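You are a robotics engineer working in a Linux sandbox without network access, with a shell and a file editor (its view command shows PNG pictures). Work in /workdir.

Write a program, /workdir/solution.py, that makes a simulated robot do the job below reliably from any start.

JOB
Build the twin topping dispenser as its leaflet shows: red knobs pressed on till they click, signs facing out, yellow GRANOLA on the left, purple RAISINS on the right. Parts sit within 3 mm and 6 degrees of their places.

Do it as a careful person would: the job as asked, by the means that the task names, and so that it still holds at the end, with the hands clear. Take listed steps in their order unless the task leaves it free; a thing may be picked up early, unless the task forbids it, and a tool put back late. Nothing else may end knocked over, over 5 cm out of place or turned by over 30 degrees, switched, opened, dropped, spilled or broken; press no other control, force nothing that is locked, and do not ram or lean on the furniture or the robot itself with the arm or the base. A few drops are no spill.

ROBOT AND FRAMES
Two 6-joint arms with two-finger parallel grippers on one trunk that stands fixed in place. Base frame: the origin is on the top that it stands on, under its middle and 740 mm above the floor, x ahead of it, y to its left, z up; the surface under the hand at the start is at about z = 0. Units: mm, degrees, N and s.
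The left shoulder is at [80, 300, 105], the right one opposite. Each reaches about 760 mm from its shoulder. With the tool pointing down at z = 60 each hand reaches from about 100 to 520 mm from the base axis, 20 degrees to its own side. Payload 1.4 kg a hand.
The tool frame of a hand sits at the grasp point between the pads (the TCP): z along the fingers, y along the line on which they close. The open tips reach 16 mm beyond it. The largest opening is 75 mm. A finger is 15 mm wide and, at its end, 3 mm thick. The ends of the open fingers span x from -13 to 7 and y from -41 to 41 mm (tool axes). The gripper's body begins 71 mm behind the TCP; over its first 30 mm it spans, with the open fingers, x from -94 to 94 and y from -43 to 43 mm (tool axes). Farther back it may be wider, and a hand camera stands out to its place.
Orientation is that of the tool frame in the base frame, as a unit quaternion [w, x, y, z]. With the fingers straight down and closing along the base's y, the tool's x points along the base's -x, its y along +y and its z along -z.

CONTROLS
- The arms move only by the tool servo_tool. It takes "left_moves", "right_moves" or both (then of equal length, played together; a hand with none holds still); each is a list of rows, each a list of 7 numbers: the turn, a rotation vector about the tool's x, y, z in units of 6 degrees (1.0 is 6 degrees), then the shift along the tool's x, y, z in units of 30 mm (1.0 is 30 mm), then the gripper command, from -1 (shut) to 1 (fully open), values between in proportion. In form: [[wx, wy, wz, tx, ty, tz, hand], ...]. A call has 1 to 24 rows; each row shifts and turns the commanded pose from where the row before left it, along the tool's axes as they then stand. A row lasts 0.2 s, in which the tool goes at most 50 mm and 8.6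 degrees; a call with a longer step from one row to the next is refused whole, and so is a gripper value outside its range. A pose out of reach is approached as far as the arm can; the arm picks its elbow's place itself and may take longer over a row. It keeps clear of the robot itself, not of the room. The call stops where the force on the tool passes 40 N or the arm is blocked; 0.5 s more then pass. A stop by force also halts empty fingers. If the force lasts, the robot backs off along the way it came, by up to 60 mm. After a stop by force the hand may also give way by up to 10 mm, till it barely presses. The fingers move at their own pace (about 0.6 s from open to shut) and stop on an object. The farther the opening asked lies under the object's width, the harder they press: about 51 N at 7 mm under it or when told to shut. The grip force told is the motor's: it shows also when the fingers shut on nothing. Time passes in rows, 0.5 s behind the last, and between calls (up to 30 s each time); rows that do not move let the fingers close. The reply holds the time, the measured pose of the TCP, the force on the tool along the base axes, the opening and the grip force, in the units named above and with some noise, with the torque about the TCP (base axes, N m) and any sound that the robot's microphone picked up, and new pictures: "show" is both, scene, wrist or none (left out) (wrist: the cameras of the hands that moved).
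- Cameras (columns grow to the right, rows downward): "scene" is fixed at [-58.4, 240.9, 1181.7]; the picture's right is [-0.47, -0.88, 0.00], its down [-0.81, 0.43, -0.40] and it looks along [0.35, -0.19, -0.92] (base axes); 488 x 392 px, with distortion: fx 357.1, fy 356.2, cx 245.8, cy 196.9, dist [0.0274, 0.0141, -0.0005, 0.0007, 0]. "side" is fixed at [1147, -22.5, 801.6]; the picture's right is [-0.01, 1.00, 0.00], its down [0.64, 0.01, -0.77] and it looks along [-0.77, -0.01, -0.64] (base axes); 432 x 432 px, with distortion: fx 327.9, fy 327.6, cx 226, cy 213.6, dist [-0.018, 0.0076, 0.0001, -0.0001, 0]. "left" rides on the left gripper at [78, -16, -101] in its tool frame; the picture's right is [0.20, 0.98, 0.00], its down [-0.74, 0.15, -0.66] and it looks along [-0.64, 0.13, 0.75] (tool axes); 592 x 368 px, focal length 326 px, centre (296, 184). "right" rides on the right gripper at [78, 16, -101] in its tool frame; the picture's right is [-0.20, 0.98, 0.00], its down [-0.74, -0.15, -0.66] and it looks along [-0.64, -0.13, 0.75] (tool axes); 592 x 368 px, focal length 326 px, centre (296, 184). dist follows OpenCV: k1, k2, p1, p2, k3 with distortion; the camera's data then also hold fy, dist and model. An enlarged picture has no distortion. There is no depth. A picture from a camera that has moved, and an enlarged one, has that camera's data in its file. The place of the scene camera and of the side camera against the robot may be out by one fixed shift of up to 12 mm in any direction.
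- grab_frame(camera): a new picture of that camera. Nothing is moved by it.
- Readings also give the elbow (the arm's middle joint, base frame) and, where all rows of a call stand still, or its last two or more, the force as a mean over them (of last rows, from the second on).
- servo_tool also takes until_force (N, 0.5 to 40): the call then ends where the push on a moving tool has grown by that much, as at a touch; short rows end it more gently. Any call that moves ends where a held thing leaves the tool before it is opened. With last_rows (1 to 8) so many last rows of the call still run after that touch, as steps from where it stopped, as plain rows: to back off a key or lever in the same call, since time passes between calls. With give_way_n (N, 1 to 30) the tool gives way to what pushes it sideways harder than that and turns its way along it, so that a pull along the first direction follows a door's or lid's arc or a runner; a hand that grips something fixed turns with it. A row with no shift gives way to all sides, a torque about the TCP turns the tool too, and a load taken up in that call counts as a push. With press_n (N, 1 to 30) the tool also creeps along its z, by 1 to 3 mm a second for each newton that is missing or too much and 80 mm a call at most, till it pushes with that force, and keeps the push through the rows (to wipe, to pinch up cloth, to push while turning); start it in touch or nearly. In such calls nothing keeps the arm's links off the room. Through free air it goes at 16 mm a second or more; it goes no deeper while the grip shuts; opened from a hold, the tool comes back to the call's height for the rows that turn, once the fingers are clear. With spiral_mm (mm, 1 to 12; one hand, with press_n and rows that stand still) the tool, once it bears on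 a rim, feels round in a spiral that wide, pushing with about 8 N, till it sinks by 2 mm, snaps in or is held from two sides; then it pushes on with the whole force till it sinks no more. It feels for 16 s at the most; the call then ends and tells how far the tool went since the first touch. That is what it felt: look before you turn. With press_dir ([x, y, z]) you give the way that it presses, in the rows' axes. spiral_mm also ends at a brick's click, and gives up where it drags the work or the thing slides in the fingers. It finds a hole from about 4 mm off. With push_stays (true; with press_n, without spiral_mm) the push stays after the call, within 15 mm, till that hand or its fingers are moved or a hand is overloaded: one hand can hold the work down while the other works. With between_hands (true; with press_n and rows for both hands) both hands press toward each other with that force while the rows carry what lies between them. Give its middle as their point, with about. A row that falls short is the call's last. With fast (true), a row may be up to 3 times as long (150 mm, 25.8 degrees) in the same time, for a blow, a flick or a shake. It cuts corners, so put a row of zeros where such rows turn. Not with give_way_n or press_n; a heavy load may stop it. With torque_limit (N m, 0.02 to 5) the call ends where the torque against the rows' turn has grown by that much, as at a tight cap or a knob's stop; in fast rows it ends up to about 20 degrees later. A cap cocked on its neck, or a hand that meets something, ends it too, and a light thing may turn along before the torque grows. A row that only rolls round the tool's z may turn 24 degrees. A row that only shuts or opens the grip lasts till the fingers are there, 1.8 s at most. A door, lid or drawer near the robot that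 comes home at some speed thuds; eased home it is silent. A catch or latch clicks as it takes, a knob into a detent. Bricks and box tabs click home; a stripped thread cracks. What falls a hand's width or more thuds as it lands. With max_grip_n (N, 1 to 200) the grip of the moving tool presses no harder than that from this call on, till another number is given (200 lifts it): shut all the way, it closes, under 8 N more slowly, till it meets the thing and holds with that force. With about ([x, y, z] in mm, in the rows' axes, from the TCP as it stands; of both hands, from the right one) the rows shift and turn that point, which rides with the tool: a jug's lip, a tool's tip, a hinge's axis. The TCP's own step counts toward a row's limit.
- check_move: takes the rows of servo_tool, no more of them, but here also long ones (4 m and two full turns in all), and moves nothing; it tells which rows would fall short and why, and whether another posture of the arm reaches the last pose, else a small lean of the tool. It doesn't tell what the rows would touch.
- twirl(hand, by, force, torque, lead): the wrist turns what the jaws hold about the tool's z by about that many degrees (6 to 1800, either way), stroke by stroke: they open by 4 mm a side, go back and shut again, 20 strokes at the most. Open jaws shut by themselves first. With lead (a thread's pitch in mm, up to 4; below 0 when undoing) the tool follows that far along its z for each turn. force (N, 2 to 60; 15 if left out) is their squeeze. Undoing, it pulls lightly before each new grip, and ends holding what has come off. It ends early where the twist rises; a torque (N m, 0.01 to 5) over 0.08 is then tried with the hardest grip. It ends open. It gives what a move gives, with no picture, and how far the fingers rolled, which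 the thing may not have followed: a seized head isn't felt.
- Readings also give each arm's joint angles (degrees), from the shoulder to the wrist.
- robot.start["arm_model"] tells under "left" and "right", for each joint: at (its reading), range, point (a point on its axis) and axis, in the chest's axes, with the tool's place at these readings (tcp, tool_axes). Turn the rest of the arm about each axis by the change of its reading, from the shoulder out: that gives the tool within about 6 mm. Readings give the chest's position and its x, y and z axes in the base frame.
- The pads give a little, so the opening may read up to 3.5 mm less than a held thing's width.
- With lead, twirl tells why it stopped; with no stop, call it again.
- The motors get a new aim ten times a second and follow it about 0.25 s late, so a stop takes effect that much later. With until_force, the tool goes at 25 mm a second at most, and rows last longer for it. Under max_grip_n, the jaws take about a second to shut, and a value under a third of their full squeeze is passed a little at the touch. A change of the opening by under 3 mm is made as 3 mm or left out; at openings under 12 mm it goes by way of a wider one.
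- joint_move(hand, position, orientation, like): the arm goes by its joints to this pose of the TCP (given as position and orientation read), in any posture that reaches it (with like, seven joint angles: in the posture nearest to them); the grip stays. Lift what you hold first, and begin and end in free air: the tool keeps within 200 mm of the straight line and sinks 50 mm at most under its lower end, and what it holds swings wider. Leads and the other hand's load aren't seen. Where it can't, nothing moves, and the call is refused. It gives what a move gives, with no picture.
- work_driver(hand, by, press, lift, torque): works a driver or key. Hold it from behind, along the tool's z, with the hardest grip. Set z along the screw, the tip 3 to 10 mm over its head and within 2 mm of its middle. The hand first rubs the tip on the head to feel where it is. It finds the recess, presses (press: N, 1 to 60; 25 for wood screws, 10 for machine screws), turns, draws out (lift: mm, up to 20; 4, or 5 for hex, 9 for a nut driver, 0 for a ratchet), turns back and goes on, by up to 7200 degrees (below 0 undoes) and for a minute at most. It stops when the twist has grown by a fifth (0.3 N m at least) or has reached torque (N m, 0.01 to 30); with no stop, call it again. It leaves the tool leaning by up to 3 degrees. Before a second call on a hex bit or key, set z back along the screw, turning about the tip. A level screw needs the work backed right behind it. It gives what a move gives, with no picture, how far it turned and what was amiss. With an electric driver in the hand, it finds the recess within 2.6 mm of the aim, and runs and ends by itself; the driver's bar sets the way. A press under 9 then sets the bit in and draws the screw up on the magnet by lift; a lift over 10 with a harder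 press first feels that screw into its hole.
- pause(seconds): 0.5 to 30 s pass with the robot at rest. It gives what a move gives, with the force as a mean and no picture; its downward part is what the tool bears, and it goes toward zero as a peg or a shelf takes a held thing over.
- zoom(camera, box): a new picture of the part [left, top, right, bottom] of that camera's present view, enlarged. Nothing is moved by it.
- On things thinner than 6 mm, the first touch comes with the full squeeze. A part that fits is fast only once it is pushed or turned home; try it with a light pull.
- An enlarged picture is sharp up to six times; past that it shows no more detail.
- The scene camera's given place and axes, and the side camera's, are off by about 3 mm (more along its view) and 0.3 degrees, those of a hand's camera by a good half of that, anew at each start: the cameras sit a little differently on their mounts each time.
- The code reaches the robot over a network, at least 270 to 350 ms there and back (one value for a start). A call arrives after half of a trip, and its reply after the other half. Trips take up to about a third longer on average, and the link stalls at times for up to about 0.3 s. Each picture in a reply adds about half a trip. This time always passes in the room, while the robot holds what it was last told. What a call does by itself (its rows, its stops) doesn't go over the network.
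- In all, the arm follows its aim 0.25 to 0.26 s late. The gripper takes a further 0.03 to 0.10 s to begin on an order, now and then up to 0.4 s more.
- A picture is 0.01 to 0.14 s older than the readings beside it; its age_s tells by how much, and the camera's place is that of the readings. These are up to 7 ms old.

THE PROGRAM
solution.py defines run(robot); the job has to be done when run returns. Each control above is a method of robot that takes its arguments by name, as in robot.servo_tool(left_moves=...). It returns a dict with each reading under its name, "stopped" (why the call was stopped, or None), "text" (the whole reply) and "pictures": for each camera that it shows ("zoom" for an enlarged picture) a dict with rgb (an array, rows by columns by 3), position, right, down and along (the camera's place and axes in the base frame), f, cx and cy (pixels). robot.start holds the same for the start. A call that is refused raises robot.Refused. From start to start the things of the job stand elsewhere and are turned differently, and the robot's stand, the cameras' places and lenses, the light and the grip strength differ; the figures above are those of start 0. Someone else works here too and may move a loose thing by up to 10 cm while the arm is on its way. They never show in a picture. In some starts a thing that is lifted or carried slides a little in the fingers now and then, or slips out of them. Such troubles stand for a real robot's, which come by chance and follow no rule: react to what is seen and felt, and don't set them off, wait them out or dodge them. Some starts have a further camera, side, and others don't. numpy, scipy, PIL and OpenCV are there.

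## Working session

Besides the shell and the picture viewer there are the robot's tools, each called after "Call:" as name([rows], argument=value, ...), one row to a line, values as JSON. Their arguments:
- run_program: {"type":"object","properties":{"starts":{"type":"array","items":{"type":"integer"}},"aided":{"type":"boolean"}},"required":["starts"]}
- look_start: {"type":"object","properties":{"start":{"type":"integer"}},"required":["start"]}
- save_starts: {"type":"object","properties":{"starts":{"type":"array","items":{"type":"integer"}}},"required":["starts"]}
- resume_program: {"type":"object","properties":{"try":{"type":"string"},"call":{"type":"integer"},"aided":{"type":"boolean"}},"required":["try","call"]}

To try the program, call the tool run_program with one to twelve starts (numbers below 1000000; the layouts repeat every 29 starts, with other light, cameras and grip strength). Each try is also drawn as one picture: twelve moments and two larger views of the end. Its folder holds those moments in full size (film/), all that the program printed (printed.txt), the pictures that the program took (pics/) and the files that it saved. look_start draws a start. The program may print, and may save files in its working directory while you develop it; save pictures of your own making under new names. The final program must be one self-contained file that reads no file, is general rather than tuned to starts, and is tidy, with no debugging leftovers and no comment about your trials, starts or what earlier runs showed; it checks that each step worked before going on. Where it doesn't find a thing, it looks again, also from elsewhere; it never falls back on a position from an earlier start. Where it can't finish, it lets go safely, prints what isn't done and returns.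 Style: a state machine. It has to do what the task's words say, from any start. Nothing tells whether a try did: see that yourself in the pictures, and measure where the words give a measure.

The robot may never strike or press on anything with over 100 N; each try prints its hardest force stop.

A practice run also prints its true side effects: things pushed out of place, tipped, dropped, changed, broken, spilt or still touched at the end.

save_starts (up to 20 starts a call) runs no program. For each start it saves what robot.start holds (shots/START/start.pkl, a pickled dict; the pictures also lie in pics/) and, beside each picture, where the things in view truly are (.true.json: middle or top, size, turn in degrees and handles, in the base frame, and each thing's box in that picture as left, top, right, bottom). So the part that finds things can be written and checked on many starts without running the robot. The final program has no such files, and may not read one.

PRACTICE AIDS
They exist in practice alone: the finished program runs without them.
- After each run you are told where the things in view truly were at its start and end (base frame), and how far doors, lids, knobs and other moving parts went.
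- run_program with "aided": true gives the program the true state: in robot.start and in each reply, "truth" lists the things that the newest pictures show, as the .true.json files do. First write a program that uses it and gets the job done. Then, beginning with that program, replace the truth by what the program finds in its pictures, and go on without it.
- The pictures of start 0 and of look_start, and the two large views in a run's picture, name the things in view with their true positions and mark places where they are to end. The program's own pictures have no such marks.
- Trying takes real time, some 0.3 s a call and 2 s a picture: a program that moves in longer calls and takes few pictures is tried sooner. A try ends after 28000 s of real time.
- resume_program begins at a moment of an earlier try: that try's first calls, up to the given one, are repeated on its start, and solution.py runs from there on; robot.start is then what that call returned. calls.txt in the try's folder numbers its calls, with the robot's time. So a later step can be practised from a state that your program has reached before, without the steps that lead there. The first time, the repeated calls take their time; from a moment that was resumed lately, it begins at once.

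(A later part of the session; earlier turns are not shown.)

```bash
cd /workdir && sed -n 380,740p src/j_job.py
```

```text
        """Where the carried part is to be at an offset of its way."""
        site = self.move.target
        if site.station is None:
            return moved(site.pose @ self.move.twin, offset)
        return moved(self.bench.seat(site.thing.kind, site.station) @ self.move.twin, self.bench.stand.pose[:3, :3] @ offset)

    def tool_at(self, offset):
        return self.place(offset) @ inv(self.move.thing.local)

    def carry(self):
        arm, thing = self.carrier, self.carrier.load
        self.check_load()
        base = self.bench.base_of(thing.kind, self.station) if thing.kind.base in BASES else None
        if (thing.kind.name, self.station) not in self.open_seats() or base and not self.sits(base):
            self.station = None
        move = plan_move(self.bench, thing, self.station, arm, self.move.width, self.move.cost + 3)
        if not np.isfinite(move.cost):
            return self.lay_aside
        self.move = move
        if not self.allowed(self.way_tools(inv(thing.local))):
            return self.carry
        self.stage, self.probes, self.tugs, self.snaps = 0, 0, 0, self.rig.snaps
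        postures, seated = [self.posture(arm, self.tool_at(offset)) for offset in self.move.way[:-2]], self.move.target.station is not None
        if seated:
            self.watch(arm, postures, apply(self.place(self.move.way[-3]), thing.shape.skin))
        else:
            self.make_way(arm, postures)
        way, angle = apart(thing.pose, self.place(self.move.way[-3]))
        if seated and way < 15 and angle < 15:
            self.stage = len(self.move.way) - 3
        elif not self.arrive(arm, self.tool_at(self.move.way[0]), self.check_load):
            return self.carry
        return self.line_up if seated else self.set_down

    def let_go(self, parent, pose):
        arm, thing, out = self.move.arm, self.move.thing, self.move.target.out
        arm.load, thing.station, self.snaps = None, self.move.target.station, np.inf
        thing.ride_on(parent, pose)
        self.sight.unsettle(thing)
        self.rig.grip(arm, spare(self.move.width, True))
        tool = arm.frames(arm.goal)[6]
        self.rig.line(arm, moved(tool, STAND_OFF * backward(tool, out)))

    def set_down(self):
        arm, thing = self.move.arm, self.move.thing
        self.rig.settle(arm, 1.5, 2)
        self.check_load()
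        self.rig.line(arm, self.tool_at(np.zeros(3)))
        self.rig.settle(arm, 1.0, 1)
        pose = self.place(np.zeros(3))
        thing.relays, thing.tumbled = thing.relays + 1, thing.tumbled and pose[2, 2] < 0.9
        self.let_go(None, moved(pose, (thing.pose - pose)[:3, 3] * (1, 1, 0)))
        self.sight.look(thing, arm)
        return self.choose

    def lose(self, arm):
        thing, arm.load = arm.load, None
        thing.ride_on(None, thing.pose)
        self.sight.forget(thing)

    def lay_aside(self):
        """Put down a part that can't be put in as it is held, and find it anew."""
        arm = self.carrier
        tool = plan_drop(self.bench, arm)
        try:
            self.travel(arm, self.posture(arm, moved(tool, STAND_OFF * Z)))
            self.rig.line(arm, tool)
        except Setback:
            if apart(arm.hand.pose, tool)[0] > 90:
                raise
            arm.goal, arm.jolted, tool = arm.q, False, arm.hand.pose
        self.lose(arm)
        self.rig.grip(arm, spare(arm.gap))
        self.rig.line(arm, moved(tool, STAND_OFF * backward(tool)))
        return self.survey

    # -------- putting it in

    def miss(self, offset):
        """How far the leading end of the carried part is off an offset of its way, as a share of its play."""
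        thing = self.move.thing
        place = thing.kind.twin(self.place(offset), thing.pose)
        error = apply(thing.pose, thing.kind.lead) - apply(place, thing.kind.lead)
        error = np.abs(error @ self.bench.stand.pose[:3, :3]).max(0)
        return max((error / thing.kind.play).max(), apart(thing.pose, place)[1] / 3)

    def shortfall(self, offset):
        return (self.move.thing.pose - self.place(offset))[:3, 3] @ self.move.target.out

    def line_up(self):
        """Go to the next point of the way and correct by sight, most closely at the last one before the seat."""
        arm, thing, way = self.move.arm, self.move.thing, self.move.way
        last, offset = self.stage == len(way) - 3, way[self.stage]
        if last:
            offset = offset + self.aside()
        for within in (0.55, 0.65, 0.75, 0.85, 1.0, 1.1, 1.2, 1.5, 1.8) if last else (3, 3, 3, 4, 4):
            self.rig.line(arm, self.tool_at(offset))
            if arm.stray() > BLOCKED and self.stage:
                return self.withdraw
            self.rig.settle(arm, within * min(thing.kind.play), 2)
            self.check_load(afar=True)
            self.check_base()
            if self.miss(offset) < within:
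                self.stage += not last
                return self.insert if last else self.line_up
        raise Setback(f"the {thing.kind.name} doesn't come into line")

    def check_base(self, nudged=False):
        """Make sure that the part on which the carried one is to sit is still in its own seat."""
        base = self.bench.base_of(self.move.thing.kind, self.station)
        if base and base.kind.name in BASES and (nudged or not base.proven):
            base.pose = base.kind.twin(self.bench.seat(base.kind, base.station), base.pose)
            self.sight.unsettle(base)
            self.sight.look(base, self.move.arm, afar=True)
            base.proven = True
            if not nudged and not self.sits(base):
                raise Setback(f"the {base.kind.name} seems out of its seat")

    def aside(self):
        """After a miss, the part is tried a little off the line that the pictures give."""
        u, v = PROBES[self.probes]
        name = self.move.thing.kind.name
        return u * (0.8 if name in SIGNS else 1) * X + v * (Z if name == "knob" else 0.5 * Y if name in SIGNS else Y)

    def insert(self):
        """Go just inside the base part, and on if nothing holds the part back. A sign slides down the hopper's wall."""
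        arm, name, way = self.move.arm, self.move.thing.kind.name, self.move.way
        inside = way[-2] + self.aside()
        if name in SIGNS:
            inside = inside + WALLWARD * min(1 + self.probes, 2)
            self.rig.line(arm, self.tool_at(inside + way[-3] - way[-2]), 6)
        self.rig.line(arm, self.tool_at(inside), 6)
        self.rig.settle(arm, 1.2, 1)
        if name in SIGNS:
            self.check_base(nudged=True)
        elif self.shortfall(inside) > 1.8:
            self.check_load(afar=True)
        if self.shortfall(inside) > BUTTED or name == "knob" and arm.lag() > BUTTED:
            return self.withdraw
        self.rig.line(arm, self.tool_at(way[-1]), 6)
        self.rig.settle(arm, 1.2, 3 if name in ("pan", "knob") else int(name not in SIGNS))
        if name == "knob":
            return self.withdraw if arm.lag() > 1.3 * BUTTED else self.brace
        return self.release

    def brace(self):
        """Hold the stand down with the free hand, if that gets there."""
        arm, other = self.move.arm, self.other(self.move.arm)
        self.set_opening(other, 0)
        self.hold, self.weight = None, 0
        for tool, tip, force in itertools.islice(plan_brace(self.bench, arm, arm.goal, self.station), 6):
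            q = other.solve(tool)
            if not self.rig.allows(other, np.array([q, q - force * other.bend(q, tip)[:, 2]]), 0):
                continue
            try:
                route = self.bench.route(other, self.posture(other, moved(tool, STAND_OFF * Z)))
            except Setback:
                continue
            self.rig.move({other: route})
            self.rig.settle(other, 2, 1)
            self.sight.look(self.bench.stand, other)
            self.rig.line(other, moved(tool, -2 * Z))
            self.hold = Push(other, tip)
            for share in (0.3, 0.7, 1):
                self.weight = share * force if self.rig.bear(self.hold, -share * force * Z) else self.weight
            break
        return self.press

    def press(self):
        """Push the knob harder and harder, swaying the push, till it snaps. The push slants down, which keeps the
        housing in its seat, and more so if nothing holds the stand; it is flattened where the robot won't go so low."""
        arm, knob, axes = self.move.arm, self.move.thing, self.bench.stand.pose[:3, :3]
        push, start = Push(arm, apply(knob.pose, (6 + 5 * (self.presses % 3)) * Z)), self.shortfall(np.zeros(3))
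        thrusts = [unit(axes @ (THRUST * (1, 1, slant))) for slant in (1.5, 1.2, 1, 0.85)[2 * (self.weight > 10):]]
        sways = [*SWAY / (1 + self.presses % 3) @ [axes[:, 0], cross(axes[:, 0], thrusts[0])], np.zeros(3)]
        with contextlib.suppress(Setback):
            for force in np.arange(6, 43, 2.8):
                if not any(self.rig.bear(push, force * thrust, sways if force > 18 else ()) for thrust in thrusts) \
                        or self.snapped or norm(arm.force) > min(26 + 3 * self.presses, 34) or self.shortfall(np.zeros(3)) < start - 16:
                    break
        self.rig.relax(push)
        if self.hold:
            self.rig.relax(self.hold)
            self.rig.line(self.hold.arm, moved(self.hold.arm.frames(self.hold.rest)[6], STAND_OFF * Z))
        self.sight.unsettle(self.bench.stand)
        self.presses += 1
        return self.leave_knob if self.snapped else self.try_knob

    def try_knob(self):
        """A snap may go unheard: a knob that stands a light pull twice, with a new press between, is fast.
        One that comes off is lined up anew."""
        arm, way = self.move.arm, self.move.way
        self.check_load(afar=True)
        self.rig.line(arm, self.tool_at(way[self.stage]), slack=40)
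        if arm.lag() > BLOCKED:
            self.tugs += 1
            self.rig.line(arm, self.tool_at(way[-1]))
            return self.leave_knob if self.snapped else self.brace
        self.tugs = 0
        if self.presses % 3 == 0:
            raise Setback("the knob doesn't snap")
        return self.carry

    def leave_knob(self):
        """A knob that has snapped is never taken again, for its wheel would come with it."""
        with contextlib.suppress(Setback):
            self.sight.look(self.move.thing, self.move.arm, afar=True)
            self.rig.line(self.move.arm, self.tool_at(np.zeros(3)))
        self.presses = self.tugs = 0
        self.let_go(self.bench.stand, self.place(np.zeros(3)))
        return self.choose

    def withdraw(self):
        """Take the part back, to try it a little aside."""
        arm, way = self.move.arm, self.move.way
        if self.shortfall(way[self.stage]) > 2 and self.stage:
            self.stage -= 1
        arm.trim = 0.5 * arm.trim
        self.rig.line(arm, self.tool_at(way[self.stage]))
        if self.move.thing.kind.name in SIGNS:
            self.check_base(nudged=True)
        self.probes += 1
        if self.probes == len(PROBES):
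            raise Setback(f"the {self.move.thing.kind.name} doesn't go in")
        return self.line_up

    def release(self):
        thing, stand = self.move.thing, self.bench.stand
        place = moved(self.bench.seat(thing.kind, self.station), stand.pose[:3, :3] @ np.minimum(self.move.way[-1], 0))
        self.let_go(stand, thing.kind.twin(place, thing.pose))
        return self.inspect

    def sits(self, thing):
        seat = self.bench.seat(thing.kind, thing.station)
        way, angle = apart(thing.kind.twin(thing.pose, seat), seat)
        return thing.stuck or (way < 7 and angle < 9 if thing.kind.name in SIGNS else way < 2.6 and angle < 4.5)

    def inspect(self):
        """Look whether the part sits; if that isn't plain, look again from another side."""
        arm, thing = self.move.arm, self.move.thing
        thing.proven = False
        if self.sight.look(thing, arm, afar=True).evidence(thing) < 12 or not self.sits(thing):
            return self.examine(thing, unit(arm.camera.pose[:3, 3] - thing.middle))
        return self.judge(thing)

    def examine(self, thing, own_line):
        arm = self.face(apply(thing.pose, thing.shape.skin), 180, 450,
                        lambda lines: -2 * (lines @ own_line) ** 2 - 1.5 * np.abs(lines[:, 2] - 0.35))
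        self.sight.unsettle(thing)
        self.sight.look(thing, arm, afar=True)
        return self.judge(thing)

    def judge(self, thing):
        """A part that doesn't sit is taken up again, but a pan that lies in its rails is pushed home."""
        seat = self.bench.seat(thing.kind, thing.station)
        error = twist(inv(seat) @ thing.kind.twin(thing.pose, seat))
        thing.proven = True
        if not self.sits(thing):
            if thing.kind.name != "pan" or np.abs(error[[0, 1, 2, 3, 5]]).max() > 2.5:
                thing.station = None
        return self.choose

    def shortness(self, pan):
        return -(inv(self.bench.seat(pan.kind, pan.station)) @ pan.pose)[1, 3]

    def plan_shove(self, pan):
        def plan():
            return plan_push(self.bench, pan, pan.station, self.shortness(pan))

        self.move, self.station = plan(), pan.station
        return self.begin(plan, self.shove, self.choose)

    def shove(self):
        arm, pan, way = self.move.arm, self.move.thing, self.move.way
        tools = self.way_tools(self.move.hold)
        self.make_way(arm, [self.posture(arm, tools[1])])
        self.set_opening(arm, NARROWEST)
        if not self.arrive(arm, tools[0], lambda: self.sight.look(pan, arm)):
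            return self.choose
        self.rig.settle(arm, 1.5, 2)
        self.sight.look(pan, arm)
        for offset in (way[1], way[-1] + 3 * Y):
            self.rig.line(arm, self.place(offset) @ self.move.hold, 6)
            self.rig.settle(arm, 1.5, 3)
        pan.pose = self.place(np.zeros(3))
        self.sight.unsettle(pan)
        for offset in (way[1], way[0]):
            self.rig.line(arm, self.place(offset) @ self.move.hold)
        return self.inspect

    # -------- setbacks and the end

    def back_off(self, arm):
        """Stop pressing on whatever holds the arm back, and come away from it: back along the trail, or else upward."""
        if arm.load is None and arm.gap > arm.opening + 1:
            arm.opening = float(spare(arm.gap))
        trail, tool = np.array([*arm.trail, arm.q]), arm.frames(arm.q)[6]
        places = arm.reading_at(trail)[:, :3, 3]
        nearest = np.argmin(np.linalg.norm(places[:-1] - places[-1], axis=1)) if arm.trail else 0
        back = trail[nearest::-1]
        way = np.cumsum(np.linalg.norm(np.diff(places[nearest::-1], axis=0, prepend=places[-1:]), axis=1))
        free = self.bench.room(arm, back) > 6
        ways = [back[:np.argmax(np.r_[(way > least) & free | (way > 55 + least), True]) + 1] for least in (15, 45)] \
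            + [arm.solve(moved(tool, 40 * out)[None]) for out in (Z, backward(tool))] + [[lifted(arm.q, VIA_POSTURES[1], 0.3)]]
        for way in [w for w in ways if np.isfinite(w).all()]:
            arm.goal, arm.trim = arm.q, np.zeros(6)
            try:
                self.rig.grip(arm, arm.opening)
                self.rig.move({arm: way}, CREEP, slack=25)
                break
            except Setback as setback:
                print(f"back_off: {setback}")
        arm.jolted = False

    def recover(self):
        arm, carrier = self.move.arm if self.move else None, self.carrier
        if carrier and carrier.gap < 1:
            self.lose(carrier)
        elif self.snapped or carrier and self.tugs:
            return self.leave_knob
        elif isinstance(self.trouble, Lost):
            self.sight.forget(self.trouble.thing)
        for each in self.arms:
            each.trim = np.zeros(6)
            if each.jolted or each is arm and self.bench.room(each, each.q[None])[0] < 6:
                self.back_off(each)
        return self.survey

    def review(self):
        """Look over the parts that could have been nudged since they were put in."""
        self.reviews += 1
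        for (names, near), station in itertools.product(((("hopper", "cover"), 300), (("pan",), 220)), range(2)):
            parts = [t for t in self.bench.things if t.station == station and t.kind.name in names]
            front = -self.bench.stand.pose[:3, 1]
            arm = self.face(np.vstack([apply(t.pose, t.shape.skin[:12]) for t in parts]), near, near + 320,
                            lambda lines: 2 * lines @ unit(front + 0.5 * Z))
            for thing in parts:
                self.sight.look(thing, arm, afar=True)
                if not self.sits(thing) and self.reviews < 3:
                    self.move, self.station = None, station
                    return self.examine(thing, unit(arm.camera.pose[:3, 3] - thing.middle))
        return self.finish

    def give_up(self):
        seats = self.open_seats()
        print(f"not done: {', '.join(name for name, _ in seats)} and the steps that follow" if seats else "not checked to the end")
        for step in [self.lay_aside] * bool(self.carrier) + [self.finish]:
            try:
                step()
            except Exception as setback:
                self.note(setback)

    def finish(self):
        for arm in self.arms:
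            self.travel(arm, outward(arm, HOME))


def run(robot):
    job = Job(robot)
    while job.state:
        job.step()
```

```bash
cd /workdir && cat src/e_arm.py src/f_rig.py
```

```text
# ---------------------------------------------------------------- the arms

LOW = np.array([-148.0, -88.0, 22.0, -89.0, -84.0, -119.0])
HIGH = np.array([148.0, 118.0, 175.0, 89.0, 84.0, 119.0])
LINKS = np.array([[0, 0, 0], [20, 0, 0], [0, 0, 264], [245, 0, 60], [74, 0, 0], [0, 0, 0]], float)
JOINT_AXES = (2, 1, 1, 1, 2, 0)
TOOL = shift(166.3, 0, -44) @ turn(Y, 90)
WIDEST, NARROWEST = 75.0, 14.0
BASE_DOUBT = (0.5, 0.6, 0.1, 10, 6, 2.5)
JOINT_DOUBT = (0.8, 0.6, 0.6, 2.8, 2.3, 3.5)
MOUNT_DOUBT = (0.2, 0.2, 0.2, 1.2, 1.2, 1.2)
FRICTION = np.array([0.13, 0.24, 0.3, 0.3, 0.18, 0.16])
STIFFNESS = 1000 * np.array([80, 80, 80, 10, 10, 10])
WOBBLE = np.array([0.25, 0.25, 0.25, 1.0, 1.0, 1.0])


def link_steps(q):
    """Each link's pose in the link before it, for joint angles of any leading shape."""
    a = np.radians(np.asarray(q, float) - (0, 0, 90, 0, 0, 0))
    step = np.zeros(a.shape + (4, 4))
    step[..., :3, 3], step[..., 3, 3] = LINKS, 1
    for k, axis in enumerate(JOINT_AXES):
        i, j = (axis + 1) % 3, (axis + 2) % 3
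        step[..., k, axis, axis] = 1
        step[..., k, i, i] = step[..., k, j, j] = np.cos(a[..., k])
        step[..., k, j, i], step[..., k, i, j] = np.sin(a[..., k]), -np.sin(a[..., k])
    return step


def frames(base, q, tool=TOOL):
    """Poses of the six links and the tool."""
    chain = list(itertools.accumulate(np.moveaxis(link_steps(q), -3, 0), np.matmul, initial=base))[1:]
    return np.stack(chain + [chain[-1] @ tool], -3)


def inverse(T):
    """Joint angles for tool poses seen from the shoulder; NaN where the arm is too short."""
    x, y, z = T[..., :3, 0], T[..., :3, 1], T[..., :3, 2]
    wrist = T[..., :3, 3] - TOOL[0, 3] * z + TOOL[2, 3] * x
    heading = np.arctan2(wrist[..., 1], wrist[..., 0])
    c, s = np.cos(heading), np.sin(heading)
    swing = np.arcsin(np.clip(c * z[..., 1] - s * z[..., 0], -1, 1))
    pitch = np.arctan2(-z[..., 2], c * z[..., 0] + s * z[..., 1])
    pitch = np.where(pitch < -np.pi / 2, pitch + 2 * np.pi, pitch)
    up = np.stack([np.sin(pitch) * c, np.sin(pitch) * s, np.cos(pitch)], -1)
    roll = np.arctan2((y * up).sum(-1), -(x * up).sum(-1))
    u = np.hypot(wrist[..., 0], wrist[..., 1]) - LINKS[1, 0] - LINKS[4, 0] * np.cos(pitch)
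    v = wrist[..., 2] + LINKS[4, 0] * np.sin(pitch)
    upper, fore, span = LINKS[2, 2], norm(LINKS[3]), np.hypot(u, v)
    cosine = (upper ** 2 + span ** 2 - fore ** 2) / (2 * upper * span)
    lean = np.arctan2(u, v) - np.arccos(np.where(np.abs(cosine) <= 1, cosine, np.nan))
    slope = np.arctan2(upper * np.cos(lean) - v, u - upper * np.sin(lean)) + np.arctan2(LINKS[3, 2], LINKS[3, 0])
    return np.degrees(np.stack([heading, lean, slope - lean + np.pi / 2, pitch - slope, swing, roll], -1))


def leeway(q):
    """Degrees to the nearest joint limit or to a wrist over the first axis; negative if out of reach."""
    lean, slope, pitch = np.moveaxis(np.radians(np.cumsum(q[..., 1:4], -1) - (0, 90, 90)), -1, 0)
    out = LINKS[1, 0] + LINKS[2, 2] * np.sin(lean) + LINKS[3, 0] * np.cos(slope) + LINKS[3, 2] * np.sin(slope) \
        + LINKS[4, 0] * np.cos(pitch)
    return np.nan_to_num(np.minimum(np.minimum(q - LOW, HIGH - q).min(-1), (out - 68) / 5), nan=-99.0)


def row_of_balls(first, last, radius, count):
    return np.c_[np.linspace(first, last, count), np.full(count, radius)]


def finger_balls():
    """Balls (x, y, z, r) that fill the finger on the side of +y when the gripper is shut."""
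    rows = ((14, -8, 2, 3), (9, -14, 2.5, 3), (3, -22, 3.3, 3), (-4, -30, 4.2, 3), (-12, -37, 5.3, 3),
            (-22, -45, 6.6, 3), (-34, -57, 8.3, 4), (-48, -76, 10, 4), (-63, -97, 12, 5))
    return np.vstack([row_of_balls((x + r, r, z), (7 - r, r, z), r, count) for z, x, r, count in rows])


def body_balls(camera):
    rails = [row_of_balls((-85, y, -75), (-4, y, -75), 17, 4) for y in (-29, 0, 29)]
    head = camera + (5, 0, -7)
    return np.vstack(rails + [row_of_balls((-44, 0, -105), (-44, 0, -165), 35, 3), [(-82, 0, -98, 20), (*head, 21)],
                              row_of_balls((-8, 5, -117), head - (22, 0, 0), 9, 5)])


FINGER_BALLS = finger_balls()
LINK_BALLS = {1: row_of_balls((0, 0, 0), (0, 0, 264), (50, 44, 40, 39, 40, 45, 50), 7),
              2: row_of_balls((35, 0, 55), (245, 0, 60), (48, 43, 39, 39, 43, 46), 6),
              3: np.vstack([row_of_balls((74, 0, 35), (74, 0, 72), 44, 2), [(30, 0, 45, 48)]])}
LINK_COUNT = sum(len(balls) for balls in LINK_BALLS.values())
MAST = np.vstack([[(0, 0, 10, 58)], row_of_balls((0, 0, 60), (-119, 4, 658), 36, 14), [(-119, 4, 700, 55)]])
PLATES = np.vstack([row_of_balls((60, y - 80, -18), (60, y + 80, -18), 48, 5) for y in (300, -300)])
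COLUMNS = np.vstack([row_of_balls((60, y, 40), (60, y, 90), 52, 2) for y in (300, -300)])
FURNITURE = np.vstack([MAST, PLATES, COLUMNS])
KEEP_OUT = np.vstack([MAST, PLATES + (0, 0, 0, 4), COLUMNS + (0, 0, 0, 14)])


class Arm:
    """One arm: what it reads, what it was last told, and where its hand truly is."""

    def __init__(self, name, belief, start, finger):
        self.name, self.belief = name, belief
        self.shoulder = shift(60, 300 * SIDE[name], 105)
        self.base = parent = Node(self.shoulder)
        belief.doubt(self.base, BASE_DOUBT)
        self.links, self.joints = [], []
        for axis, spread in zip(JOINT_AXES, JOINT_DOUBT):
            self.links.append(Node(np.eye(4), parent))
            parent = Node(np.eye(4), self.links[-1], basis=np.eye(6)[:, [axis]])
            self.joints.append(parent)
            belief.doubt(parent, [spread])
        self.hand = Node(TOOL, parent)
        belief.doubt(self.hand, WOBBLE)
        reading = quaternion_pose(start[name + "_position"], start[name + "_orientation"])
        camera = camera_pose(start["pictures"][name])
        self.picture_bias = camera[:3, 3] - apply(reading, (78, -16 * SIDE[name], -101))
        self.mount = inv(reading) @ moved(camera, -self.picture_bias)
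        self.camera = Node(self.mount, self.hand)
        belief.doubt(self.camera, MOUNT_DOUBT)
        self.fingers = [Node(mirror(1, side), self.hand, finger) for side in (1, -1)]
        self.body = body_balls(self.mount[:3, 3])
        self.q, self.load, self.opening, self.trail = np.zeros(6), None, WIDEST, []
        self.jolted = self.adrift = False
        self.read(start)
        self.rest()

    def rest(self):
        """Take it that the robot's command for this arm is where the arm is."""
        self.aim, self.goal, self.trim, self.heading = self.reading, self.q, np.zeros(6), np.zeros(6)

    def catch_up(self):
        """The robot's own command may come away from the aim, most of all at a stop. In free air the reading tells how."""
        due, (spin, slide) = self.reading_at(self.goal + self.trim), (1, 1) if self.adrift else (0.2, 0.35)
        error = twist(inv(due) @ self.reading)
        self.aim, self.adrift = self.aim @ untwist(error * np.repeat((spin, slide), 3)), False

    def commands(self, path):
        """Poses that lead the hand through joint readings: friction makes each joint trail in the way it last went."""
        leads, self.trim = [], self.trim * np.exp(-norm(path[-1] - self.goal) / 150)
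        for step in np.diff([self.q, *path], axis=0):
            self.heading = np.clip(self.heading + step / (0.25 * FRICTION), -1, 1)
            leads.append(FRICTION * self.heading)
        return self.trimmed(path + leads)

    def trimmed(self, q):
        """The poses to ask for, so that the soft joints come to these readings under the load."""
        if self.load is not None:
            middles = (self.frames(q)[:, 6] @ self.load.local @ shift(self.load.shape.middle))[:, :3, 3]
            q = q + self.load.kind.weight * self.bend(q, middles)[..., 2]
        return self.reading_at(np.clip(q + self.trim, LOW - 0.5, HIGH + 0.5))

    def read(self, reply):
        self.gap, self.force = reply[self.name + "_finger_gap"], np.array(reply[self.name + "_wrist_force"])
        self.stand_at(quaternion_pose(reply[self.name + "_position"], reply[self.name + "_orientation"]))
        for finger, side in zip(self.fingers, (1, -1)):
            finger.local = shift(0, side * self.gap / 2, 0) @ mirror(1, side)

    def read_picture(self, picture):
        self.stand_at(moved(camera_pose(picture), -self.picture_bias) @ inv(self.mount))

    def stand_at(self, reading):
        """Take a new reading of the tool; what the joints' offsets don't explain fades with the way gone."""
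        q = inverse(inv(self.shoulder) @ reading)
        q = self.q if np.isnan(q).any() else q
        keep = np.exp(-0.005 - norm(q - self.q) / 40)
        self.q, self.reading = q, reading
        self.hand.local = blend(TOOL, self.hand.local, keep)
        self.belief.doubt(self.hand, WOBBLE * np.sqrt(1 - keep ** 2), keep)
        for link, step in zip(self.links, link_steps(q)):
            link.local = step

    def lag(self):
        """How many mm the hand still lacks to its goal."""
        return apart(self.reading_at(self.goal), self.reading)[0]

    def stray(self):
        """How far the load, or else the fingers, are from where the goal has them."""
        points = FINGER_BALLS[:15, :3] if self.load is None else apply(self.load.local, self.load.shape.skin)
        return float(np.linalg.norm(apply(self.reading_at(self.goal), points) - apply(self.reading, points), axis=1).mean())

    def offsets(self):
        return np.array([rotvec(joint.local)[axis] for joint, axis in zip(self.joints, JOINT_AXES)])

    def solve(self, T):
        """The joint readings at which the hand truly has these poses."""
        return inverse(inv(self.base.pose) @ T @ inv(self.hand.local) @ TOOL) - self.offsets()

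    def frames(self, q):
        return frames(self.base.pose, q + self.offsets(), self.hand.local)

    def reading_at(self, q):
        return frames(self.shoulder, q)[..., 6, :, :]

    def bend(self, q, point):
        """By how many degrees each joint's command has to lead for each newton that is pushed through a point."""
        F = self.frames(q)
        axes = np.stack([F[..., k, :3, axis] for k, axis in enumerate(JOINT_AXES)], -2)
        return np.degrees(cross(axes, point[..., None, :] - F[..., :6, :3, 3])) / STIFFNESS[:, None]

    def hand_balls(self, gap):
        """Balls (x, y, z, r) of the hand in its own frame, for openings of any leading shape."""
        finger = FINGER_BALLS + np.multiply.outer(np.asarray(gap) / 2, (0, 1, 0, 0))[..., None, :]
        body = np.broadcast_to(self.body, finger.shape[:-2] + self.body.shape)
        return np.concatenate([finger, finger * (1, -1, 1, 1), body], -2)

    def balls(self, q, gap):
        """Balls of the hand and then of the links, in the base frame."""
        F = self.frames(q)
        parts = [(6, self.hand_balls(gap)), *LINK_BALLS.items()]
        return np.concatenate([carry(F[..., k, :, :], balls) for k, balls in parts], -2)


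class Push:
    """An arm that bears on a point. Each soft joint is led by just what the force takes, so the hand keeps its attitude."""

    def __init__(self, arm, point):
        self.arm, self.point, self.rest, self.start, self.bend = arm, point, arm.goal, arm.q, arm.bend(arm.goal, point)
        self.lead, self.trail = np.nan_to_num(inverse(inv(arm.shoulder) @ arm.aim) - arm.goal), arm.trail

    def goals(self, force, sways):
        """The joint readings to aim at, making up for what the arm and the work have yielded, with the line of the
        force shifted by each of the sways."""
        lost = np.linalg.lstsq(self.bend, self.arm.q - self.start, rcond=None)[0]
        lost *= min(0.6 * norm(force) / (norm(lost) + 1e-9), 1)
        leads = [self.arm.bend(self.rest, self.point + sway) @ (force + lost) for sway in sways]
        return np.clip(self.rest + leads, LOW + 1 - self.lead, HIGH - 1 - self.lead)


def carry(T, balls):
    centres = balls[..., :3] @ np.swapaxes(T[..., :3, :3], -1, -2) + T[..., None, :3, 3]
    return np.concatenate([centres, np.broadcast_to(balls[..., 3:], centres.shape[:-1] + (1,))], -1)



# ---------------------------------------------------------------- talking to the robot

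TRAVEL, CREEP = 38.0, 9.0
TRIM_LIMIT = np.array([2, 2.5, 2.5, 6, 5, 5])


class Setback(Exception):
    """A step didn't work out; the text says why."""


def resample(corners, count):
    """Points at even steps of the index along a chain of corners."""
    corners = np.asarray(corners, float)
    return np.column_stack([np.interp(count, np.arange(len(corners)), column) for column in corners.T])


def paced(arm, corners, pace):
    """Joint readings, one for each row, that follow the corners at up to pace mm a row and ease in and out."""
    index = np.linspace(0, len(corners) - 1, 24 * len(corners) - 23)
    q = resample(corners, index)
    T = arm.reading_at(q)
    way = np.linalg.norm(np.diff(T[:, :3, 3], axis=0), axis=1)
    angle = np.degrees(np.linalg.norm(np.diff(T[:, :3, :3], axis=0), axis=(1, 2))) / np.sqrt(2)
    effort = np.max([way, 5.0 * angle, 4.0 * np.abs(np.diff(q, axis=0)).max(1)], axis=0) / pace
    effort = np.cumsum(np.r_[0, effort + 1e-6])
    for count in itertools.count(1):
        steps = np.minimum(np.minimum(np.arange(count) + 1, count - np.arange(count)) / 2.5, 1)
        if steps.sum() >= effort[-1]:
            return resample(corners, np.interp(np.cumsum(steps) / steps.sum() * effort[-1], effort, index))


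def shadowed(eye, points, balls):
    """Which points have one of the balls between them and the eye."""
    rays = points - eye
    ahead = np.clip((balls[:, :3] - eye) @ rays.T / (rays ** 2).sum(1), 0, 1)
    return (np.linalg.norm(eye + ahead[..., None] * rays - balls[:, None, :3], axis=2) < balls[:, 3:]).any(0)


def split_long_steps(starts, poses):
    """Each arm's poses, with more put in where a step is longer than a row may be, and the index of each."""
    index, filled = [], {arm: [] for arm in poses}
    for k in range(len(next(iter(poses.values())))):
        steps = {arm: (p[k - 1] if k else starts[arm], p[k]) for arm, p in poses.items()}
        count = int(max(np.max(np.divide(apart(*step), (48, 8.3))) for step in steps.values())) + 1
        index += [k] * count
        for arm, step in steps.items():
            filled[arm] += [blend(*step, (n + 1) / count) for n in range(count)]
    return filled, index


def rows_through(arm, poses, opening):
    steps = [twist(inv(a) @ b) for a, b in itertools.pairwise([arm.aim, *poses])]
    return [[*(s[:3] / 6).tolist(), *(s[3:] / 30).tolist(), 2 * float(opening) / WIDEST - 1] for s in steps]


class Rig:
    """Both arms and all cameras."""

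    def __init__(self, robot):
        self.robot, self.belief = robot, Belief()
        finger = finger_shape()
        self.arms = {name: Arm(name, self.belief, robot.start, finger) for name in SIDE}
        self.cameras = {name: arm.camera for name, arm in self.arms.items()}
        self.lenses = {name: (p["f"], np.array([p["cx"], p["cy"]]), np.array(p["rgb"].shape[1::-1]))
                       for name, p in robot.start["pictures"].items()}
        self.snaps = 0
        self.fixed = [name for name in self.lenses if name not in SIDE]
        for name in self.fixed:
            self.cameras[name] = Node(camera_pose(robot.start["pictures"][name]))
            self.belief.doubt(self.cameras[name], (0.3, 0.3, 0.3, 8, 8, 9))

    def call(self, control, **arguments):
        try:
            reply = getattr(self.robot, control)(**arguments)
        except self.robot.Refused as refusal:
            raise Setback(f"{control} was refused: {refusal}")
        self.snaps += bool(re.search(r"heard.*(snap|click)", reply["text"]))
        for name, arm in self.arms.items():
            if name + "_position" in reply:
                arm.read(reply)
        return reply

    def play(self, paths, pushing=False):
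        """Send each arm through its joint readings, one a row. Under a push the command lies far from the hand, so it
        is kept when a row falls a little short."""
        count = max(len(path) for path in paths.values())
        paths = {arm: np.asarray(path)[np.minimum(np.arange(count), len(path) - 1)] for arm, path in paths.items()}
        poses, index = split_long_steps({arm: arm.aim for arm in paths}, {arm: arm.commands(q) for arm, q in paths.items()})
        for first in range(0, len(index), 24):
            part = slice(first, first + 24)
            moves = {arm.name + "_moves": rows_through(arm, poses[arm][part], arm.opening) for arm in paths}
            reply = self.call("servo_tool", **moves)
            short = "out of reach" in reply["text"]
            for arm, q in paths.items():
                arm.adrift |= short
                arm.aim, arm.goal = poses[arm][part][-1], q[index[part][-1]]
                arm.trail = [*arm.trail, *q[index[part]]][-60:]
            if reply["stopped"] or short and not pushing:
                for arm in self.arms.values() if reply["stopped"] else paths:
                    arm.rest()
                    arm.jolted, arm.adrift = arm.jolted or arm in paths, True
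                raise Setback(f"the move stopped: {reply['stopped'] or 'out of reach'}")

    def allows(self, arm, postures, opening):
        """Whether the robot would let the arm go through these postures without meeting its own body."""
        way = resample([arm.goal, lifted(arm.goal, VIA_POSTURES[0], 1), lifted(postures[0], VIA_POSTURES[0], 1), postures[0]],
                       np.linspace(0, 3, 25 - len(postures))[1:])
        rows = rows_through(arm, arm.reading_at(np.vstack([way, postures])), opening)
        text = self.call("check_move", **{arm.name + "_moves": rows})["text"]
        short = re.search(r"fall short: row ([\d, ]+).*body", text)
        return not short or max(map(int, short[1].split(","))) <= len(way)

    def move(self, routes, pace=TRAVEL, slack=15.0):
        """Take each arm from where it is through the corners of its route, to within slack mm."""
        self.play({arm: paced(arm, [arm.goal, *route], pace) for arm, route in routes.items()})
        for arm in routes:
            if arm.lag() > slack + 40 * arm.adrift:
                arm.jolted = arm.adrift = True
                raise Setback(f"the {arm.name} arm is held back")
            if pace == TRAVEL:
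                arm.catch_up()

    def line(self, arm, T, pace=CREEP, slack=15.0):
        """Take the hand straight to a pose."""
        start = arm.frames(arm.goal)[6]
        way, angle = apart(start, T)
        q = arm.solve(np.array([blend(start, T, s) for s in np.linspace(0, 1, int(way / 10 + angle / 3) + 2)[1:]]))
        if leeway(q).min() < -1:
            raise Setback(f"the {arm.name} arm doesn't reach")
        self.move({arm: q}, pace, slack)

    def settle(self, arm, within, tries=3):
        """Trim the command till the hand is within so many mm of its goal."""
        for _ in range(tries):
            if arm.stray() < within:
                break
            arm.trim = np.clip(arm.trim + 0.55 * (arm.goal - arm.q), -TRIM_LIMIT, TRIM_LIMIT)
            self.play({arm: [arm.goal]})

    def bear(self, push, force, sways=()):
        """Bring a push to a force and sway it, and tell whether the robot lets the command go that far."""
        arm, goals = push.arm, push.goals(force, [np.zeros(3), *sways])
        path = np.vstack([paced(arm, [arm.goal, goals[0]], CREEP), goals[1:]])
        rows = rows_through(arm, arm.trimmed(path[-24:]), arm.opening)
        if "fall short: row" in self.call("check_move", **{arm.name + "_moves": rows})["text"]:
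            return False
        self.play({arm: path}, pushing=True)
        return True

    def relax(self, push):
        """Take a push back, unless the robot has done that itself at a stop."""
        arm = push.arm
        if not arm.jolted:
            with contextlib.suppress(Setback):
                self.play({arm: paced(arm, [arm.goal, push.rest], 2 * CREEP)}, pushing=True)
        arm.trail, arm.jolted = push.trail, False

    def grip(self, arm, opening):
        arm.opening = float(np.clip(opening, 0, WIDEST))
        self.play({arm: [arm.goal]})

    def blockers(self, camera):
        """Balls of the robot that stand in a camera's way; its own fingers are modelled as shapes."""
        return np.vstack([FURNITURE] + [arm.balls(arm.q, arm.gap) for arm in self.arms.values() if arm.name != camera])

    def pixels(self, camera, points):
        f, centre, _ = self.lenses[camera]
        c = apply(inv(self.cameras[camera].pose), points)
        return centre + f * c[..., :2] / np.maximum(c[..., 2:], 1.0)

    def sees(self, camera, points):
        """The share of the points that lie in a camera's picture and clear of the robot."""
        pixels, eye = self.pixels(camera, points), self.cameras[camera].pose[:3, 3]
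        inside = np.all((pixels > 0) & (pixels < self.lenses[camera][2]), axis=1)
        return float((inside & ~shadowed(eye, points, self.blockers(camera))).mean())

    def picture(self, camera, box=None):
        if box is None:
            picture = self.call("grab_frame", camera=camera)["pictures"][camera]
        else:
            picture = self.call("zoom", camera=camera, box=[int(b) for b in box])["pictures"]["zoom"]
        if camera in self.arms:
            self.arms[camera].read_picture(picture)
        return picture

    def view(self, camera, points=None):
        """A view of all that a hand's camera sees, or one enlarged on the points; None if they are out of sight."""
        box = None
        if points is not None:
            size = self.lenses[camera][2]
            pixels = np.clip(self.pixels(camera, points), 0, size)
            if np.ptp(pixels, axis=0).min() < 6:
                return None
            span = size * np.clip(((np.ptp(pixels, axis=0) + 8) / size).max(), 1 / 6, 0.98)
            corner = np.clip((pixels.min(0) + pixels.max(0) - span) / 2, 0, size - span)
            box = (*corner, *(corner + span))
        return View(self.picture(camera, box), self.cameras[camera], self.blockers(camera))

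    def panorama(self, camera, points, detail):
        """One view, with detail pixels to the mm, pieced together from enlargements that cover the points."""
        f, centre, size = self.lenses[camera]
        scale = max(detail * self.cameras[camera].pose[2, 3] / f, 1.1)
        pixels = self.pixels(camera, points)
        pixels = pixels[np.all((pixels > 0) & (pixels < size), axis=1)]
        low, high, span = pixels.min(0), pixels.max(0), size / scale
        counts = np.ceil((high - low) / (0.94 * span)).astype(int)
        rgb = np.zeros((*(scale * (high - low)).astype(int)[::-1], 3), np.uint8)
        filled = np.zeros(rgb.shape[:2], bool)
        for tile in sorted(itertools.product(*map(range, counts)), key=lambda tile: norm(tile - (counts - 1) / 2)):
            middle = low + (np.array(tile) + 0.5) * (high - low) / counts
            if np.all(np.abs(pixels - middle) < span / 2, axis=1).any():
                corner = np.clip(middle - span / 2, 0, size - span)
                part = self.picture(camera, (*corner, *(corner + span)))
                k = scale * f / part["f"]
                offset = scale * (centre - low) - 0.5 - k * (np.array([part["cx"], part["cy"]]) - 0.5)
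                piece = cv2.warpAffine(part["rgb"], np.c_[k * np.eye(2), offset], rgb.shape[1::-1], None, cv2.INTER_LINEAR)
                own = cv2.erode(np.uint8(piece.any(2)), np.ones((5, 5))) > 0
                both = own & filled
                gain = np.median((rgb[both] + 1.0) / (piece[both] + 1.0), axis=0) if both.sum() > 200 else 1.0
                rgb[own], filled = np.clip(piece[own] * gain, 0, 255), filled | own
        rgb[~filled] = np.median(rgb[filled][::9], axis=0)
        cx, cy = scale * (centre - low)
        return View({"rgb": rgb, "f": scale * f, "cx": cx, "cy": cy}, self.cameras[camera], self.blockers(camera))
```

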